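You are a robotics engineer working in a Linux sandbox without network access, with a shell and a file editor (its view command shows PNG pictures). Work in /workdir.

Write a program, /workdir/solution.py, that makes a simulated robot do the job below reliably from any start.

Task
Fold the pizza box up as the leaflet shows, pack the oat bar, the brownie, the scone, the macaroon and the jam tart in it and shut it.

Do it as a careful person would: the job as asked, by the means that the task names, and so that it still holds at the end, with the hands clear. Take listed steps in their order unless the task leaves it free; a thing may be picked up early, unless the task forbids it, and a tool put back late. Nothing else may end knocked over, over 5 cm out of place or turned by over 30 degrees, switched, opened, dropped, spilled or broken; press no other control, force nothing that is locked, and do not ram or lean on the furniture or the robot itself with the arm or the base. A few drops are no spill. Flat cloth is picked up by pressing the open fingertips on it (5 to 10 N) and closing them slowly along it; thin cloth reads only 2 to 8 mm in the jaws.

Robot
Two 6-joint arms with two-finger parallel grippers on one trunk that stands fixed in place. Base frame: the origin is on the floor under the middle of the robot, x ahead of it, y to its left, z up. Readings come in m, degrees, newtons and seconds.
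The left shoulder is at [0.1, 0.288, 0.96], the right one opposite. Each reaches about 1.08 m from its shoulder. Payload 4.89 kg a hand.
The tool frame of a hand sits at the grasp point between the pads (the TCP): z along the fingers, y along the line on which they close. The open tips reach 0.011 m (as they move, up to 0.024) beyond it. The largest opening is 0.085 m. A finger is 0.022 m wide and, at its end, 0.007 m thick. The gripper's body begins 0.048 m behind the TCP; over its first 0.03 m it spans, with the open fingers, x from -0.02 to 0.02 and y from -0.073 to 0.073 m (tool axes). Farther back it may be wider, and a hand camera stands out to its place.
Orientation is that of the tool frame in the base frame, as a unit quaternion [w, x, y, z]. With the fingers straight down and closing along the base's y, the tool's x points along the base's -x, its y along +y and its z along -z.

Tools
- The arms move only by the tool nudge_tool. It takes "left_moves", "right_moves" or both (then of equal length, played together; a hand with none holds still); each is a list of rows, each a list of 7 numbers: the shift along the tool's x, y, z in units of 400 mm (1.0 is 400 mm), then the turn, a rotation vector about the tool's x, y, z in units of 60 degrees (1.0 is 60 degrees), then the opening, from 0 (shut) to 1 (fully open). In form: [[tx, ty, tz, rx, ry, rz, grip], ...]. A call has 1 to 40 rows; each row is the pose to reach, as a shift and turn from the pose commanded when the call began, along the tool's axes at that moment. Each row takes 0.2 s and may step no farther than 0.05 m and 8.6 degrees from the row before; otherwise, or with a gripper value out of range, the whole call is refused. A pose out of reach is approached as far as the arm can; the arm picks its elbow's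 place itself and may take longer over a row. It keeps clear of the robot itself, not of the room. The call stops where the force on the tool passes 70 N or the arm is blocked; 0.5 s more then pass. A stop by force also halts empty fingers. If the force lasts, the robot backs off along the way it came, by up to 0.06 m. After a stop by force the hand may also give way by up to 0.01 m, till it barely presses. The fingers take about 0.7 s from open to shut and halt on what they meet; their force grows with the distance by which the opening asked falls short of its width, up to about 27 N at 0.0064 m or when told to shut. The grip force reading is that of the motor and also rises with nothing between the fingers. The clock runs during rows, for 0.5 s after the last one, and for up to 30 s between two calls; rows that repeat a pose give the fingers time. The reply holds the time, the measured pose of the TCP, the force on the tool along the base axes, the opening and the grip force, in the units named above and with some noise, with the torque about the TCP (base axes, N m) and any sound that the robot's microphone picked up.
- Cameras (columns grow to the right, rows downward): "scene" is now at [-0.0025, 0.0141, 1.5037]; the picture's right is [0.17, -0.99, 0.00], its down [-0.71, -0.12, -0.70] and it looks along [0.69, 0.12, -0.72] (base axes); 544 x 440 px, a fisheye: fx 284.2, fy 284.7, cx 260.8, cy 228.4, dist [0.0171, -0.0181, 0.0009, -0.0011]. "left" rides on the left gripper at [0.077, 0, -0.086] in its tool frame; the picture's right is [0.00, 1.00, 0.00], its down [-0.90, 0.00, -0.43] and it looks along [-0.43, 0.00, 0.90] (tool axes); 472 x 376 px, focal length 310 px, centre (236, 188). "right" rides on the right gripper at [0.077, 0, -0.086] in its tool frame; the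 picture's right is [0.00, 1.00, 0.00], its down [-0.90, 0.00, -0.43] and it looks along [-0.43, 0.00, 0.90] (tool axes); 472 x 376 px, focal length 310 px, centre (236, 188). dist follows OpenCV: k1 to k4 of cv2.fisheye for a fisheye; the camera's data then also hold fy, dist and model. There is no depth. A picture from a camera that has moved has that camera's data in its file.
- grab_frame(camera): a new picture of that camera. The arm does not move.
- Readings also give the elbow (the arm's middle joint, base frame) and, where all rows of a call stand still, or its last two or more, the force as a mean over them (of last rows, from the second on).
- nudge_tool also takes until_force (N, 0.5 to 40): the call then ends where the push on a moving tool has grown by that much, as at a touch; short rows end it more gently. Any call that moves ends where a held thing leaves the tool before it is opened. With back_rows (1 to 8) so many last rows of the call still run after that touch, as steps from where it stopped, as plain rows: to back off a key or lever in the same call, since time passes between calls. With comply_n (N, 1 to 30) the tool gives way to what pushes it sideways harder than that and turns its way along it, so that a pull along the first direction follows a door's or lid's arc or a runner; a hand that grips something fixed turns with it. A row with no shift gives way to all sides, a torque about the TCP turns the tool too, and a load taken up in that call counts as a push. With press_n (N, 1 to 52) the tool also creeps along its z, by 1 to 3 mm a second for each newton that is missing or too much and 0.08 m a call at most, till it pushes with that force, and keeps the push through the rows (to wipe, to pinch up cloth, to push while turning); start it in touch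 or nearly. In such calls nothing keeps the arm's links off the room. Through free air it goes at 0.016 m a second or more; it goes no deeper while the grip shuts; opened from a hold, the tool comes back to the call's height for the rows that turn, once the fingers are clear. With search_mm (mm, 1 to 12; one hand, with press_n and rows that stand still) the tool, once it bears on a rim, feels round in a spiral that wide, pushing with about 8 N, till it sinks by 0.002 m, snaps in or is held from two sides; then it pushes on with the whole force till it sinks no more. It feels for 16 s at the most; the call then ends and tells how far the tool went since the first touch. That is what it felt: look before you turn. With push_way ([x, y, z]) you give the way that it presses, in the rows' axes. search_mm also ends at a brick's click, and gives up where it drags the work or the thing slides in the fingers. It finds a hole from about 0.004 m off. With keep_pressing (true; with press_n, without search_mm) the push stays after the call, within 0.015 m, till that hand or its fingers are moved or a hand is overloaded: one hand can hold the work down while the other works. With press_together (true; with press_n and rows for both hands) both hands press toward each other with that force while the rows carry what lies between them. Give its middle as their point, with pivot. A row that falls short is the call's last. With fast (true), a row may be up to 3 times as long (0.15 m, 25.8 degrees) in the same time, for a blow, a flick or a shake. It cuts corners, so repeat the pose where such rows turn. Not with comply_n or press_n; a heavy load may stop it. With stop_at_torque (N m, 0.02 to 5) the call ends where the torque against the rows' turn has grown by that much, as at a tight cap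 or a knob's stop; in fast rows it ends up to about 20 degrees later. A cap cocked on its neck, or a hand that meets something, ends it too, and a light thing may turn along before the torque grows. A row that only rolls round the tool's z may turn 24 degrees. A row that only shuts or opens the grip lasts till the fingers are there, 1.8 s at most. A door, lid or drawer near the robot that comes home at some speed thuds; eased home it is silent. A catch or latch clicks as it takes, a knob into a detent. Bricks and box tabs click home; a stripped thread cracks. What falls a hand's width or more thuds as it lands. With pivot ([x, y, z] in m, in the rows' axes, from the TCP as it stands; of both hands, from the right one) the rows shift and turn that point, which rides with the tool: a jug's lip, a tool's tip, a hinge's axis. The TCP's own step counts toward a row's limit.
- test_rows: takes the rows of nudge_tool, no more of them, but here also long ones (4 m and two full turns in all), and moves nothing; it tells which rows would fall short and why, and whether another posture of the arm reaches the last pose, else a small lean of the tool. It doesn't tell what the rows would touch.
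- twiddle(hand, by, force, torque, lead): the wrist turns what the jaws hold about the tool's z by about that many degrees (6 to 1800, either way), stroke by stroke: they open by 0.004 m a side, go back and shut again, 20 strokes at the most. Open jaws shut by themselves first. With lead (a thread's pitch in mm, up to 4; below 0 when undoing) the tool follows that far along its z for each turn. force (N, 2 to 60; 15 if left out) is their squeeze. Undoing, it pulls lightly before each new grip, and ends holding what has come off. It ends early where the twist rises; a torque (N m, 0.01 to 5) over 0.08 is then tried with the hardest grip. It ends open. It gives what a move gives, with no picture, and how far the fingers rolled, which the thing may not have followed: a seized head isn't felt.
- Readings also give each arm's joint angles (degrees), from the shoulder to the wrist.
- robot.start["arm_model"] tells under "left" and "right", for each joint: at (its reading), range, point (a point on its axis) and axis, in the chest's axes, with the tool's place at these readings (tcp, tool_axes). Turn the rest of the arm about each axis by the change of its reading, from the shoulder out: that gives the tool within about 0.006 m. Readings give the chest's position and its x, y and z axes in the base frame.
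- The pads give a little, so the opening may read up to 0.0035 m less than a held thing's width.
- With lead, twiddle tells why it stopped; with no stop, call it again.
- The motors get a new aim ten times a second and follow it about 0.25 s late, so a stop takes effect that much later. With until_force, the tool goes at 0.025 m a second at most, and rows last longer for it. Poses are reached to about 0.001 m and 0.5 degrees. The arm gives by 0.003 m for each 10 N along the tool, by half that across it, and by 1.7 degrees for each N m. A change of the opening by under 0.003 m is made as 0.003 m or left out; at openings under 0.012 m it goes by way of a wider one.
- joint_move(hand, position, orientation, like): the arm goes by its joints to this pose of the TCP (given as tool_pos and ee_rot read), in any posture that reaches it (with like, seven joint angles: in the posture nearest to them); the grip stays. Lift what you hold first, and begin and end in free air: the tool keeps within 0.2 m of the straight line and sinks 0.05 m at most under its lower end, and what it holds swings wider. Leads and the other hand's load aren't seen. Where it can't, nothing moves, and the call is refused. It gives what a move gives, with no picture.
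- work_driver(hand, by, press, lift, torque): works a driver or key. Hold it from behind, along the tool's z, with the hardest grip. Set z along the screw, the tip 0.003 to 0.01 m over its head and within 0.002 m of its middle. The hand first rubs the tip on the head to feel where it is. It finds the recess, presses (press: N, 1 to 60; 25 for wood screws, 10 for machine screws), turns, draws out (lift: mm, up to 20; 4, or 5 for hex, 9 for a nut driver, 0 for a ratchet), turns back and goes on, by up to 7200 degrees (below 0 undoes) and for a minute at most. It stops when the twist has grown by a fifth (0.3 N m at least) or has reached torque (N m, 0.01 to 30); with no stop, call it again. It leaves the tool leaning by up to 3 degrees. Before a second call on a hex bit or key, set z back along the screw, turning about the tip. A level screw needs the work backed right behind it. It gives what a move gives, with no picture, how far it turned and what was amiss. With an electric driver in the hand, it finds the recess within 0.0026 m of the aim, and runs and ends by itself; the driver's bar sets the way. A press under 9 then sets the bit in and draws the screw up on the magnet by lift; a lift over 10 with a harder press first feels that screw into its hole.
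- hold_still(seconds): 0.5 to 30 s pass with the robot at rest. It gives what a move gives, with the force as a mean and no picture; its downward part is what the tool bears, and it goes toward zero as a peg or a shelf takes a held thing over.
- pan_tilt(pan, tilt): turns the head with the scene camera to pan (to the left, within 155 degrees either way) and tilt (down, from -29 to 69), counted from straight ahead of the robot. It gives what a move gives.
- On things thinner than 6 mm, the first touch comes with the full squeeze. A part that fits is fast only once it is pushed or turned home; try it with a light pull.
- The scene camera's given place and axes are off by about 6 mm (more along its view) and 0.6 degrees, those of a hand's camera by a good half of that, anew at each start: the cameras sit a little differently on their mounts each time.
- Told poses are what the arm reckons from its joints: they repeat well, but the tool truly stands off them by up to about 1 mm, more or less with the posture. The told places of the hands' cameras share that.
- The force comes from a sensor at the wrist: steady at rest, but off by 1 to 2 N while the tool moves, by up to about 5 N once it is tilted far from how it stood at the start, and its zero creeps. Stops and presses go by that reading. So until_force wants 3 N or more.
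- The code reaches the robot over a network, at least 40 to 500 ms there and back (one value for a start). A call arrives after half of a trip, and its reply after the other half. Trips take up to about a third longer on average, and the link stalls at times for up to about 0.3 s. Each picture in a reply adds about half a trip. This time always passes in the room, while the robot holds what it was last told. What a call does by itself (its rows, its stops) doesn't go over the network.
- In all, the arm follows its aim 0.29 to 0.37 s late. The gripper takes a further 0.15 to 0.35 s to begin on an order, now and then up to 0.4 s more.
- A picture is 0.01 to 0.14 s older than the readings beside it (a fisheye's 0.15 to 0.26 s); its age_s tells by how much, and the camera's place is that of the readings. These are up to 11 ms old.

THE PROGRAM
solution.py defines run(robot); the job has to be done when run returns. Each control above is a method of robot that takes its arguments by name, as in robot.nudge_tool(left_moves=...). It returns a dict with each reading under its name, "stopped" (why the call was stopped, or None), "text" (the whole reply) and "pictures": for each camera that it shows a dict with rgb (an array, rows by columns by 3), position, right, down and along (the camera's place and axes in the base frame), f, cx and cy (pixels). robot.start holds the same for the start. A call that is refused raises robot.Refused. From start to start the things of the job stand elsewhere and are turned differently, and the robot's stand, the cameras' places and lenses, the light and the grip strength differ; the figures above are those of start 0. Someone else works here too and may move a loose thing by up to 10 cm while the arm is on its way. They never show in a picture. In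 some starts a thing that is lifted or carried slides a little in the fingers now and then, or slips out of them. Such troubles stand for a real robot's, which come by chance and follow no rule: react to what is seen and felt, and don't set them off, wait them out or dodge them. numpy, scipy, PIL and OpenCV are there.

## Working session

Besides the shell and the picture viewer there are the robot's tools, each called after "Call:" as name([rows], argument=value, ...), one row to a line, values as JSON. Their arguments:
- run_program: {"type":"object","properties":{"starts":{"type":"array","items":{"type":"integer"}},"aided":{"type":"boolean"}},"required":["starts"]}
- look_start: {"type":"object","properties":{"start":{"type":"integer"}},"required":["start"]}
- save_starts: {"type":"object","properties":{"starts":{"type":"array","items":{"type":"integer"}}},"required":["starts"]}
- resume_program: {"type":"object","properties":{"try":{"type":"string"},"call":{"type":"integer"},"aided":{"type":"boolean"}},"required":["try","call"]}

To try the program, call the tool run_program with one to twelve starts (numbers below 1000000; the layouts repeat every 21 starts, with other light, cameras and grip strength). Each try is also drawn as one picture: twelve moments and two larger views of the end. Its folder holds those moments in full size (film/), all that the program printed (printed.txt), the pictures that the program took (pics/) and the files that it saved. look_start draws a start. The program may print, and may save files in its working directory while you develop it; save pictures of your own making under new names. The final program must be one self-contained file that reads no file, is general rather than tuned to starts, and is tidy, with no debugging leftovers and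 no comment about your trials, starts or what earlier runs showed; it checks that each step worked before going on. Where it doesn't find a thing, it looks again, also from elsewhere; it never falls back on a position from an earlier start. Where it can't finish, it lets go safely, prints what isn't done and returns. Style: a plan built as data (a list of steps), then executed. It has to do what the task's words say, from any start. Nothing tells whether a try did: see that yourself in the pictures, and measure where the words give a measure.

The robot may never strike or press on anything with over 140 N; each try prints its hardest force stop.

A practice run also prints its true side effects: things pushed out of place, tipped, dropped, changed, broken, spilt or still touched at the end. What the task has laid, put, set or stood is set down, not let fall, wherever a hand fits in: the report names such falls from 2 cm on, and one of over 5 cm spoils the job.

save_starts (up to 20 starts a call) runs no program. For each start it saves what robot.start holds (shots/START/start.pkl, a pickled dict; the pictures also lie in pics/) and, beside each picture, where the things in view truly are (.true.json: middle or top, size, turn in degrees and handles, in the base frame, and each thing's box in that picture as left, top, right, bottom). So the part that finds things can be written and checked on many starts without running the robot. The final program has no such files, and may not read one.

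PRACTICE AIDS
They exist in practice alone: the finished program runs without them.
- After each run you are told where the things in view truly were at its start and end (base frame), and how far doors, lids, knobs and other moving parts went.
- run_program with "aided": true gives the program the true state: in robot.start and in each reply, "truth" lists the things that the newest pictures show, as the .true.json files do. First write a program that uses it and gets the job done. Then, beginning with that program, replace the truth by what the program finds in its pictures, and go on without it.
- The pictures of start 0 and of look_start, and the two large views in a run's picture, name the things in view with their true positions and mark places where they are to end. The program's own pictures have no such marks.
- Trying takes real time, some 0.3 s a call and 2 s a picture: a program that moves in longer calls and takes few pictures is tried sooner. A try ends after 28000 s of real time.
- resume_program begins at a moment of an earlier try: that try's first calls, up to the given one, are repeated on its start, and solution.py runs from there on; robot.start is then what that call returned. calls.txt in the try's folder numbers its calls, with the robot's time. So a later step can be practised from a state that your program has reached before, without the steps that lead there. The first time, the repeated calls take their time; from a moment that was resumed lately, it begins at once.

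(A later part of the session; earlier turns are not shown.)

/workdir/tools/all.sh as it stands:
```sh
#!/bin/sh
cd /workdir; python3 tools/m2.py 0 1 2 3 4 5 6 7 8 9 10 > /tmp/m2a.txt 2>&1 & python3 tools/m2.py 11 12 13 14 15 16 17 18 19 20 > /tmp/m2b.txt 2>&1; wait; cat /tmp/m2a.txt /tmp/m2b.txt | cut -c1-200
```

```bash
cd /workdir && cat src/f_pack.py src/g_plan.py src/dev.py
```

```text
# ---------------------------------------------------------------- packing

class Kind(NamedTuple):
    size: tuple      # length, width, height
    turns: int       # it looks the same every so many degrees
    top: tuple       # the outline that shows from above: its height and size as shares, and how domed it is
    looks: tuple     # within that outline: ranges of hue, colourfulness and brightness, and the least grain
    sure: float      # the least score at which it counts as seen
    slot: tuple      # its place on the box's base
    heading: int     # how its length is turned there, so that the fingers have room beside it
    squeeze: float   # by how much the fingers shut on it: enough to hold it, too little to dent it


PASTRIES = {
    "oat bar": Kind((0.066, 0.036, 0.02), 180, (0.9, 0.97, 0), ((39, 56), (0.26, 0.48), (0.33, 1.05), 0.015), 0.42,
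                    (0.0, -0.056), 0, 0.004),
    "brownie": Kind((0.046, 0.046, 0.024), 90, (0.9, 0.925, 0), ((-25, 16), (0.018, 0.08), (0.13, 0.75), 0.018), 0.3,
                    (0.002, -0.006), 90, 0.0038),
    "scone": Kind((0.05, 0.05, 0.025), 30, (0.67, 0.99, 0.3), ((32, 44), (0.21, 0.39), (0.34, 0.95), 0.018), 0.46,
                  (-0.053, 0.003), 0, 0.0042),
    "macaroon": Kind((0.044, 0.044, 0.026), 30, (0.42, 0.98, 0.9), ((49, 85), (0.15, 0.31), (0.45, 1.1), 0.045), 0.28,
                     (0.055, 0.003), 0, 0.0031),
    "jam tart": Kind((0.049, 0.049, 0.02), 30, (0.9, 0.775, 0), ((-25, 3), (0.08, 0.45), (0.12, 1.15), 0.0), 0.3,
                     (0.0, 0.051), 90, 0.0045),
}
SHADOW = 0.6     # how much of the light is left close under the hand
BOARD = 0.01
WOOD = ((18, 30), (0.08, 0.19), (0.2, 0.6), 0.0)


class Pastry(NamedTuple):
    foot: np.ndarray
    yaw: float


def pastry_block(name, pastry):
    length, width, height = PASTRIES[name].size
    centre = pastry.foot + height / 2 * Z
    if PASTRIES[name].turns < 90:
        return Block(centre, np.eye(3), np.zeros(3), width / 2)
    return Block(centre, turn(Z, pastry.yaw), np.array([length, width, height]) / 2)


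def likeness(view, looks, light=1.0):
    """For each pixel, from 0 to 1: how well its looks keep within these ranges."""
    hue, colourful, bright, grain = looks
    low, high = np.float32([hue, *np.log(np.array([colourful, bright]) * (light, 1)), (grain * light, 1)]).T
    beyond = (view.looks - np.clip(view.looks, low, high)) / np.float32([4, 0.16, 0.2, 0.01])
    return 1 / (1 + (beyond ** 2).sum(-1))


def top_outline(kind, pastry, eye):
    """Points all over, just inside and just outside the outline that a pastry shows to an eye, seen from its foot."""
    height, size, domed = kind.top
    rays = np.array([swing(X, Y, bearing)[0] for bearing in range(3, 360, 6)])
    halves = np.array(kind.size) * size / 2 + np.array([-0.0018, 0.0018])[:, None, None]
    inside, outside = rays / np.linalg.norm(rays / halves, np.inf if kind.turns >= 90 else 2, axis=2, keepdims=True)
    rings = np.array([inside * np.resize([0.25, 0.45, 0.65, 0.8], (len(rays), 1)), inside, outside])
    facing = cv2.Rodrigues(domed * cross(Z, unit(eye - pastry.foot)))[0]
    return rings @ (facing @ turn(Z, pastry.yaw)).T + height * kind.size[2] * Z


def fit_pastry(view, kind, alike, foot):
    """The place near a guess where a pastry's outline lies on edges with its looks inside, and how well it does."""
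    best = (-1.0, Pastry(foot, 0.0))
    for pitch, reach, yaws in ((0.002, 0.01, np.arange(0, kind.turns, 6)), (0.0005, 0.002, np.arange(-4, 5))):
        guess, best = best[1], (-1.0, None)
        feet = grid(guess.foot, X, (reach, reach), pitch).reshape(-1, 3)
        for yaw in guess.yaw + (yaws if kind.turns >= 90 else np.zeros(1)):
            rings = top_outline(kind, Pastry(foot, yaw), view.place)
            core, inside, outside = (view.pixels(feet[:, None] + ring) for ring in rings)
            change = view.at(inside, view.shades) - view.at(outside, view.shades)
            step = np.linalg.norm(uniform_filter1d(change, 5, axis=1, mode="wrap"), axis=-1)
            support = step / np.hypot(step, 1) * np.sqrt(view.at(inside, alike))
            scores = 0.6 * support.mean(1) + 0.4 * uniform_filter1d(support, 12, mode="wrap").min(1)
            scores *= view.at(core, alike).mean(1) ** 0.7
            if scores.max() > best[0]:
                best = (scores.max(), Pastry(feet[scores.argmax()], yaw))
    return best


def rate_pastries(view, table, carton, board):
    """Patches of a view that look like a pastry, each with how well its outline fits; the likeliest first."""
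    pitch, top = 0.003, table.corner[2]
    points = grid(table.corner + table.R @ (table.depth / 2, table.length / 2, 0.028), table.inward,
                  (table.depth / 2 + 0.02, table.length / 2), pitch)
    pixels, seen = view.pixels(points), view.sees(points) & (np.linalg.norm(points - view.place, axis=-1) < 0.42)
    radius = np.linalg.norm(grid(np.zeros(3), X, (0.045, 0.045), pitch), axis=-1)
    core, ring = (mask / mask.sum() for mask in (np.maximum(0.027 - np.maximum(radius, 0.015), 0), abs(radius - 0.04) < 0.006))
    wood = cv2.filter2D(view.at(pixels, likeness(view, WOOD)), -1, ring)
    whole, rated = grown(seen, -6) & (table.local(points)[..., 0] < table.depth - 0.02), []
    for name, kind in PASTRIES.items():
        alike = likeness(view, kind.looks)
        scores = cv2.filter2D(view.at(pixels, alike), -1, core - 0.5 * ring) * whole
        for _ in range(3):
            k = np.unravel_index(scores.argmax(), scores.shape)
            if scores[k] < 0.2:
                break
            on_board = wood[k] > 0.4 or (np.abs((points[k] - board.centre) @ board.R) < board.half)[:2].all()
            floor = top + (CARD if carton.contains(points[k]) else BOARD * on_board)
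            ray = points[k] - view.place
            foot = view.place + ray * (floor + 0.8 * kind.size[2] - view.place[2]) / ray[2]
            score, pastry = fit_pastry(view, kind, alike, np.array([*foot[:2], floor]))
            if shows(view, name, pastry):
                rated.append((score, name, pastry))
            scores[np.linalg.norm(points - points[k], axis=-1) < 0.03] = 0
    return sorted(rated, key=lambda entry: -entry[0])


def shows(view, name, pastry):
    return view.sees(pastry.foot + top_outline(PASTRIES[name], pastry, view.place)[-1]).mean() > 0.9


def spot_pastries(cell, hand):
    """Bring the pastries' places up to date from where a hand is. Returns those that it sees."""
    view, found = cell.view(hand), {}
    for score, name, pastry in rate_pastries(view, cell.table, cell.carton, cell.fixtures["board"]):
        apart = all(np.linalg.norm(pastry.foot - other.foot) > 0.03 for other in found.values())
        if score > PASTRIES[name].sure and apart and name not in found:
            found[name] = pastry
    probe_pastries(cell, found)
    cell.pastries = {name: pastry for name, pastry in cell.pastries.items() if not shows(view, name, pastry)} | found
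    return found


def search_from(cell, place):
    """The pastries seen from a fresh viewpoint over a place."""
    for _, option, body in cell.viewpoints(HANDS, np.array([*place[:2], cell.top + 0.02]), 0.3):
        now = cell.rig.aim[option.hand]
        if np.linalg.norm(now.p - option.poses[0].p) > 0.04 or degrees_between(now.R, option.poses[0].R) > 40:
            cell.make_way(option.hand, body)
            cell.travel(option.hand, option.poses[0])
            return spot_pastries(cell, option.hand)
    return {}


def seek(cell, name):
    """Look for a pastry where it was last, then on the board, in the box and all along the table."""
    table = cell.table
    places = [cell.pastries[name].foot] * 2 if name in cell.pastries else []
    places += [cell.fixtures["board"].centre, cell.carton.centre] * 2
    places += [table.corner + table.R @ (depth, along, 0) for along in np.arange(table.length - 0.18, 0.3, -0.2)
               for depth in (0.12, 0.3)]
    for place in places:
        if name in search_from(cell, place):
            return cell.pastries[name]
    raise Failed(f"the {name} was not found")


def twist(kind, degrees):
    """A turn of a pastry, less what leaves its shape the same."""
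    return (degrees + kind.turns / 2) % kind.turns - kind.turns / 2 if kind.turns >= 90 else 0.0


def rim(name, pastry):
    """Points round a pastry at half its height, as balls of no size."""
    kind = PASTRIES[name]
    ring = top_outline(kind._replace(top=(0.5, 1, 0)), pastry, pastry.foot + Z)[1:].mean(0)
    return np.c_[pastry.foot + ring, np.zeros(len(ring))]


def room_to_walls(carton, points):
    return 0.09 - np.abs((points[:, :3] - carton.at(0, -0.003)) @ np.stack([carton.x, carton.y], 1)).max()


def packed_blocks(cell):
    return [pastry_block(name, Pastry(cell.carton.at(*place), cell.carton.yaw + yaw))
            for name, (place, yaw) in cell.packed.items()]


def free_slots(cell, name):
    """Places in the box that leave a pastry room; the nearest to its own slot first."""
    kind, carton, rated, slots = PASTRIES[name], cell.carton, [], []
    own, blocks = carton.at(*kind.slot, CARD), packed_blocks(cell)
    points = rim(name, Pastry(own, carton.yaw + kind.heading))
    for shift in grid(np.zeros(3), carton.x, (0.12, 0.12), 0.003).reshape(-1, 3):
        moved = points + (*shift, 0)
        room = room_to_walls(carton, moved) - 0.003
        room = room if room < 0 else min(room, block_gap(moved, blocks))
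        if room > 0.003:
            rated.append((min(room, 0.006) - 0.3 * np.linalg.norm(shift), own + shift))
    for _, slot in sorted(rated, key=lambda entry: -entry[0]):
        if all(np.linalg.norm(slot - other) > 0.02 for other in slots):
            slots.append(slot)
    return slots[:5]


def transfer(cell, name, pastry, slot, facing, roll, lean, ease, unwind, detour):
    """The cost and the poses of taking a pastry to a slot: above it, round it, the carry, in the slot, above that.
    On the way the wrist may ease its lean, so that the pastry is set down on one edge first."""
    kind, carton = PASTRIES[name], cell.carton
    lengthwise = roll % kind.turns
    length, width = kind.size[1::-1] if lengthwise else kind.size[:2]
    grip, slot = width / STROKE, slot + length / 2 * math.sin(math.radians(ease)) * Z
    x, y = swing(X, Y, pastry.yaw + roll)
    R = axes(leaning(x, lean), x)
    tips = -R[:, 2] * tip_depth(grip) - 0.006 * math.tan(math.radians(lean)) * x
    offset = tips * [1, 1, 0] + (0.002 + tip_reach(R, -Z, grip)) * Z
    spin = (carton.yaw + kind.heading + facing - pastry.yaw - roll + lengthwise + 180) % 360 - 180
    spin -= unwind * 360 * np.sign(spin)
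    stops = np.array([pastry.foot, pastry.foot + detour * level(slot - pastry.foot), slot])
    stops[:, 2] = slot[2] + 0.061
    carry = []
    for t in np.linspace(0, 1, 7):
        share = max(1.5 * t - 0.5, 0) if detour else t
        turned = turn(Z, spin * share) @ turn(y, -math.copysign(ease * share, lean))
        foot = np.array([np.interp(t, (0, 1 / 3 if detour else 0, 1), column) for column in stops.T])
        carry.append(Pose(foot + turned @ offset, turned @ R, grip))
    take = Pose(pastry.foot + offset, R, min(1.0, grip + 0.018 / STROKE))
    put = Pose(slot + turned @ offset, turned @ R, grip + 0.007 / STROKE)
    cost = 0.0002 * abs(lean) + 0.0005 * ease + 0.00001 * abs(spin) + 0.01 * detour + 0.00002 * lengthwise
    return cost, [take.shifted(0.08 * Z), take, *carry, put, put.shifted(0.085 * Z)]


def go_to_pastry(cell, name, slots):
    """Choose a slot and a way of taking the pastry there, and bring that hand over the pastry."""
    kind, pastry = PASTRIES[name], cell.pastries[name]
    loose = [pastry_block(other, found) for other, found in cell.pastries.items() if other != name and other not in cell.packed]
    choices = [range(0, 360, min(kind.turns, 90)), (0, -12, 12, -24, 24, -34, 34, -43, 43), (0, 12, 22), (0, 1), (0, 0.15)]
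    for slot, facing in itertools.product(slots, range(0, 180, max(kind.turns, 45))):
        with contextlib.suppress(OutOfReach):
            return cell.alone(lambda _, *choice: transfer(cell, name, pastry, *choice), [[slot], (facing, facing + 180), *choices],
                              cell.carton.blocks() + packed_blocks(cell) + loose, without=["board"])
    raise OutOfReach(f"the fingers have no room to take the {name} to a free place")


def lower(rig, hand, pose, **options):
    """Let a hand gently down into a pose. Returns whether it got there, or nearly."""
    rig.move(hand, [pose.shifted(0.034 * Z)], step=0.015, **options)
    rig.move(hand, [pose], step=0.002, until_force=3.5, **options)
    note("down", rig.place(hand) - pose.p, rig.force(hand))
    return rig.place(hand)[2] < pose.p[2] + 0.01


def move_pastry(cell, name, slots):
    """Take a pastry to one of the slots, or back where it was if that goes wrong. Returns the slot."""
    rig, kind, pastry = cell.rig, PASTRIES[name], cell.pastries[name]
    hand, choice, _, _ = go_to_pastry(cell, name, slots)
    view = cell.view(hand)
    score, near = fit_pastry(view, kind, likeness(view, kind.looks, SHADOW), pastry.foot)
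    turned = twist(kind, near.yaw - pastry.yaw)
    note("pack", name, hand, choice[1:], round(score, 2), near.foot - pastry.foot, turned)
    if score < 0.9 * kind.sure or np.linalg.norm(near.foot - pastry.foot) > 0.007 or abs(turned) > 10:
        raise Failed(f"the {name} is not where it was")
    pastry = Pastry((pastry.foot + near.foot) / 2, pastry.yaw + turned / 2)
    above, take, *carry, put, _ = transfer(cell, name, pastry, *choice)[1]
    top_face = view.pixels(pastry.foot + top_outline(kind, pastry, take.p + take.R @ CAMERA_PLACE)[0] + rig.aim[hand].p - take.p)

    def still_held():
        if not rig.feels_load(hand):
            view = cell.view(hand)
            seen = view.at(top_face[None], likeness(view, kind.looks, SHADOW)).mean()
            note("held?", seen)
            if seen < 0.35:
                raise Slipped(f"the {name} is not between the fingers")

    def set_down(pose):
        if not lower(rig, hand, pose, check=still_held):
            raise Failed(f"something is in the way of the {name}")
        rig.grip(hand, pose.grip, dwell=2)
        rig.shift(hand, 0.09 * Z, step=0.02)

    rig.move(hand, [above])
    if not lower(rig, hand, take):
        raise Failed(f"the fingers came down on the {name}")
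    rig.grip(hand, carry[0].grip - kind.squeeze / STROKE, dwell=4)
    rig.trail[hand].clear()
    try:
        rig.move(hand, carry[:1], step=0.02, check=still_held)
        still_held()
        rig.move(hand, carry[1:], step=0.02, check=still_held)
        cell.glance("scene")
        probe(cell, hand)
        still_held()
        set_down(put)
    except Slipped:
        raise
    except Failed:
        rig.move(hand, [pose for pose in reversed(rig.trail[hand]) if pose.p[2] > carry[0].p[2] - 0.005], step=0.02, check=still_held)
        set_down(take)
        raise
    finally:
        rig.trail[hand].clear()
        cell.pastries[name] = Pastry(np.array([*rig.place(hand)[:2], cell.top]), 0.0)
    return choice[0]


def lies_in_box(cell, name, pastry):
    return room_to_walls(cell.carton, rim(name, pastry)) > -0.005


def stretch(place):
    return min(np.linalg.norm(place - shoulder) for shoulder in SHOULDER.values())


def pack(cell, name):
    """Set a pastry down in a free place in the box, by way of a nearer place on the board if it lies too far for that.
    One that comes to lie elsewhere in the box is put right once, if it can be."""
    cell.packed.pop(name, None)
    head_view(cell, cell.carton.centre)
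    pastry, slots = seek(cell, name), free_slots(cell, name)
    source = pastry.foot
    for attempt in range(3):
        inside = lies_in_box(cell, name, pastry)
        if inside and (attempt > 1 or slots and np.linalg.norm(pastry.foot - slots[0]) < 0.007):
            break
        try:
            slots = [move_pastry(cell, name, slots)]
        except OutOfReach:
            if inside:
                break
            nearer = [place for place in cell.vacated if stretch(place) < stretch(pastry.foot) - 0.03]
            move_pastry(cell, name, sorted(nearer, key=stretch))
        cell.look()
        pastry = seek(cell, name)
    if not lies_in_box(cell, name, pastry):
        raise Failed(f"the {name} does not come to lie in the box")
    carton = cell.carton
    if source[2] > cell.top + CARD + 0.002:
        cell.vacated.append(source)
    cell.packed[name] = (np.stack([carton.x, carton.y, Z]) @ (pastry.foot - carton.centre), pastry.yaw - carton.yaw)


def count_pastries(cell):
    """See each pastry in the box, and pack again any that is not."""
    missing = list(PASTRIES)
    for _ in range(3):
        found = search_from(cell, cell.carton.centre) if missing else {}
        missing = [name for name in missing if name not in found or not lies_in_box(cell, name, found[name])]
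    for name in missing:
        pack(cell, name)


# ---------------------------------------------------------------- the plan

class Step(NamedTuple):
    says: str
    action: object
    arguments: tuple = ()


AT_EDGE = 0.058     # from the table's edge to the base's middle while the lid has to overhang
BASE = [(0, 0), (0, 0.025), (0, -0.025), (0.02, 0.045), (0.02, -0.045), (-0.02, 0.045), (-0.02, -0.045)]
BASE_BACK = [(0, -0.02), (0, -0.04), (0.025, -0.035), (-0.02, -0.035), (0, 0)]
BASE_FRONT = [(0, 0.02), (0, 0.04), (0.025, 0.035), (-0.02, 0.035), (0, 0)]
LID = [(0, -0.23), (0.02, -0.23), (0, -0.19), (-0.02, -0.2), (0, -0.27)]

PLAN = [
    Step("find the blank", survey),
    Step("fold the near side up", fold_up, ("near side", (-0.05, 0, 0.05, -0.07), [(0.02, 0.02), (0.04, 0), *BASE], 81, 75)),
    Step("draw the blank to the table's edge", slide, ("near side", AT_EDGE, 0.245, 0.04, 0.39)),
    Step("fold the far side up", fold_up, ("far side", (0.05, 0, -0.05), [(-0.018, -0.02), (-0.018, 0.02), *BASE], 81, 75)),
    Step("fold the far front ear in", fold_ear, ("far front ear", BASE_BACK, 147)),
    Step("fold the near front ear in", fold_ear, ("near front ear", BASE_BACK, 147)),
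    Step("fold the near back ear in", fold_ear, ("near back ear", BASE_FRONT, 153)),
    Step("fold the far back ear in", fold_ear, ("far back ear", BASE_FRONT, 153)),
    Step("stand the front wall up", raise_front, (BASE_BACK,)),
    Step("roll the front wall over its ears and lock it", roll_wall, (BASE_BACK,)),
    Step("bring the lid within reach of both hands", slide, ("front wall", AT_EDGE, 0.13, 0.13)),
    Step("fold the back wall up", raise_lid, (BASE_FRONT, 1)),
    Step("lay the lid on the table", lay_lid, (BASE_FRONT,)),
    Step("fold the near wing up", fold_up, ("near wing", (0.012, 0.05, -0.025, -0.05), LID, 90.5, 86.5)),
    Step("fold the far wing up", fold_up, ("far wing", (-0.012, -0.05, 0.025, 0.05), LID, 90.5, 86.5)),
    Step("fold the flap up", fold_up, ("flap", (0, 0.025), LID, 71, 64)),
    Step("raise the lid", raise_lid, (BASE_FRONT, 9)),
    Step("push the box fully onto the table", slide, ("front wall", 0.11, 0.14, 0.13)),
    *(Step(f"pack the {name}", pack, (name,)) for name in PASTRIES),
    Step("see that all five are in the box", count_pastries),
    Step("shut the lid", shut_lid),
    Step("take the hands away", clear_hands),
]
ATTEMPTS = 5


def withdraw(cell):
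    """Take both hands out of whatever they are at, the holding one last."""
    for hand in sorted(HANDS, key=lambda hand: hand == cell.holder) if cell.table else ():
        try:
            if hand == cell.holder:
                cell.let_go()
            cell.rig.back_out(hand, cell.top + CLEAR)
        except Failed as trouble:
            print(f"while backing out, {trouble}")


def carry_out(cell, step):
    cell.springs = []
    for attempt in range(ATTEMPTS):
        cell.doubt = 0.003 * attempt
        try:
            if attempt and step.action is not survey:
                find_again(cell)
            if step.action not in (slide, clear_hands) and adrift(cell, 0.03):
                slide(cell, *cell.berth[0])
            step.action(cell, *step.arguments)
            return True
        except (Failed, cell.rig.robot.Refused) as trouble:
            print(f"{step.says}: {trouble}")
            if isinstance(trouble, Blocked):
                cell.widen()
            cell.unsure = cell.springs
            withdraw(cell)
    return False


def run(robot):
    cell = Cell(robot)
    for done, step in enumerate(PLAN):
        if not carry_out(cell, step):
            print("Not done:", "; ".join(rest.says for rest in PLAN[done:]))
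            return
    print("The box is folded, packed and shut.")


# ---- development aids
NAMES={n:'pizza box '+n.replace('near wing','right lid wing').replace('far wing','left lid wing').replace('near','right').replace('far','left').replace('flap','lid flap') for n in PANELS if n!='base'}
SHORT={n:''.join(w[0] for w in n.split()) for n in NAMES}; SHORT.update({'far wing':'fwg','near wing':'nwg','flap':'flap','lid':'lid'})
SEEN={}; LOG=[]; TRUTH={}
def note(*a): say('   #',*[np.round(x,4) if isinstance(x,(np.ndarray,float)) else x for x in a])
def say(*a): TRACE.append(' '.join(map(str,a)))
def truth_of(cell,r):
    T={t['name']:t for t in r.get('truth',[])}; TRUTH.update(T)
    ch={SHORT[n]:round(T[k]['now']) for n,k in NAMES.items() if k in T and abs(T[k]['now']-SEEN.get(n,0))>(0.6 if STEP[0].startswith('shut') else 1.5)}
    SEEN.update({n:T[k]['now'] for n,k in NAMES.items() if k in T and SHORT[n] in ch})
    if ch: say('     true',ch)
    return T
def true_pose(T):
    M={'pizza box':('centre',0,0),'pizza box right side':('pivot',-0.0915,0),'pizza box left side':('pivot',0.0915,0),'pizza box front wall':('pivot',0,0.0965),'pizza box back wall':('pivot',0,-0.0965)}
    A=np.array([v[1:] for k,v in M.items() if k in T]); B=np.array([T[k][v[0]][:2] for k,v in M.items() if k in T])
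    if len(A)<2: return None
    a,b=A-A.mean(0),B-B.mean(0); psi=math.degrees(math.atan2((a[:,0]*b[:,1]-a[:,1]*b[:,0]).sum(),(a*b).sum()))
    return B.mean(0)-turn(Z,psi)[:2,:2]@A.mean(0),psi
VAR=[0]
def variant(k): return (VAR[0]>>k)&1
def probe(cell,cam=None):
    if cam: cell.view(cam)
def probe_pastries(cell,found):
    T=getattr(cell,'T',{})
    say('     spot',len(LOG)-1,{n:(((p.foot-[*T[n]['centre'][:2],T[n]['foot_top_z'][0]])*1000).round().tolist() if n in T else '?') for n,p in found.items()},'missed',[n for n in PASTRIES if n in T and n not in found])
def _view(self,camera):
    self.rig.wait(0.6); r=self.rig.robot.grab_frame(camera=camera); self.T=truth_of(self,r)
    v=View(camera,r['pictures'][camera],np.vstack([self.body(h) for h in HANDS]),self.mounts[camera])
    self.whites[camera].append(v.palest()); v.white=np.median(self.whites[camera],0)
    LOG.append(dict(camera=camera,picture=r['pictures'][camera],arms=v.arms,mount=self.mounts[camera].copy(),truth=self.T,step=STEP[0],t=self.rig.reading.get('t'),
                    carton=self.carton and (self.carton.centre,self.carton.yaw,dict(self.carton.angles)),table=self.table and tuple(self.table),fixtures={k:tuple(b) for k,b in self.fixtures.items()},
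                    pastries={k:tuple(b) for k,b in self.pastries.items()},packed=dict(self.packed),aim={h:tuple(p) for h,p in self.rig.aim.items()}))
    return v
Cell.view=_view
def error(cell):
    tp=true_pose(getattr(cell,'T',{}))
    return '' if tp is None else 'err %s %.1f'%(((cell.carton.centre[:2]-tp[0])*1000).round(1),cell.carton.yaw-tp[1])
_fit=Cell.fit
def fit_logged(self,view,watch):
    c=self.carton; ok=_fit(self,view,watch); LOG[-1]['watch']=watch
    say('     look',len(LOG)-1,view.name,'ok' if ok else 'BAD','moved',((self.carton.centre-c.centre)*1000).round(1)[:2],error(self),{SHORT[n]:round(self.carton.angles[n]) for o in watch for n in o} or '')
    return ok
Cell.fit=fit_logged
STEP=['']; SNAPS={}; TRACE=[]; COUNT=[0]; RESUME=None; ONLY=None
class Proxy:
    def __init__(s,robot): s._r=robot; s.start=dict(robot.start); s.Refused=robot.Refused
    def __getattr__(s,name):
        def call(**k):
            import inspect
            r=getattr(s._r,name)(**k); COUNT[0]+=1
            h=[h for h in HANDS if h+'_moves' in k]; f=lambda v,n=4:np.round(np.array(v,float),n).tolist()
            who='<'.join(x.function for x in inspect.stack(0)[1:6] if x.function not in('move','shift','carry_out','run'))
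            line=f"{COUNT[0]} {r.get('t','')} {name if not h else h[0]} {who}"
            if h and name!='test_rows':
                h=h[0]; o={a:b for a,b in k.items() if 'moves' not in a and a!='push_way'}
                line+=f" n{len(k[h+'_moves'])} {o or ''} p{f(r[h+'_tool_pos'])} F{f(r[h+'_force'],1)} w{r[h+'_gripper_width']} g{r[h+'_finger_force']} oF{f(r[OTHER[h]+'_force'],0)} {r['stopped'] or ''} {[l for l in r['text'].splitlines() if l.startswith('heard') or 'short' in l or 'reach' in l] or ''}"
            TRACE.append(line); return r
        return call
def snapshot(cell):
    d={k:v for k,v in cell.__dict__.items() if k not in('rig','T','carton','table','fixtures','pastries')}
    d.update(carton=cell.carton and (cell.carton.centre,cell.carton.yaw,dict(cell.carton.angles)),table=cell.table and tuple(cell.table),fixtures={k:tuple(b) for k,b in cell.fixtures.items()},pastries={k:tuple(b) for k,b in cell.pastries.items()},aim={h:tuple(p) for h,p in cell.rig.aim.items()},offset=cell.rig.offset,call=COUNT[0])
    import copy; return copy.deepcopy(d)
def restore(cell,d):
    d=dict(d); COUNT[0]=d.pop('call'); aim=d.pop('aim',None); d.pop('step',None)
    cell.rig.offset=d.pop('offset',cell.rig.offset); d['mounts']={k:np.r_[v,0,0][:8] for k,v in d['mounts'].items()}
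    if aim: cell.rig.aim={h:Pose(*p) for h,p in aim.items()}
    d.update(carton=Carton(*d['carton']),table=Table(*d['table']),fixtures={k:Block(*b) for k,b in d['fixtures'].items()},pastries={k:Pastry(*b) for k,b in d['pastries'].items()})
    cell.__dict__.update(d)
_carry_out=carry_out
def carry_out(cell,step):
    global RESUME
    if RESUME:
        if step.says!=RESUME['step']: return True
        restore(cell,RESUME); RESUME=None
    if STEP[0] and STEP[0]==ONLY: SNAPS[step.says]=snapshot(cell); raise SystemExit
    SNAPS[step.says]=snapshot(cell); TRACE.append('== '+step.says)
    STEP[0]=step.says; ok=_carry_out(cell,step)
    if step.action is survey and ok:
        say('    #',error(cell),'top %.4f'%cell.top,'table',cell.table.corner[:2].round(3),round(cell.table.length,3),round(cell.table.depth,3),{h[0]:(o[:2]*1000).round(1).tolist() for h,o in cell.rig.offset.items()})
    return ok
_run=run
_print=print
def print(*a): say('!!',*a); _print(*a)
def run(robot):
    import pickle
    robot=Proxy(robot); VAR[0]=int(np.asarray(robot.start['pictures']['left']['rgb'],np.int64).sum()%4) if not RESUME else 3; say('variant',VAR[0])
    if RESUME: robot.start['pictures']={h:dict(rgb=np.zeros((376,472,3),np.uint8),**RESUME['lens'][h]) for h in HANDS}
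    lens={h:{k:v for k,v in robot.start['pictures'][h].items() if k!='rgb'} for h in HANDS}
    try: _run(robot)
    except SystemExit: pass
    finally:
        with open('log.pkl','wb') as f: pickle.dump(LOG,f)
        with open('snaps.pkl','wb') as f: pickle.dump({k:{**v,'lens':lens} for k,v in SNAPS.items()},f)
        with open('trace.txt','w') as f: f.write('\n'.join(TRACE)+'\n')
```

```bash
cd /workdir && cp -r src /tmp/src_056 && (nohup tools/all.sh > /tmp/all_out.txt 2>&1 &)
```

```text
(no output)
```

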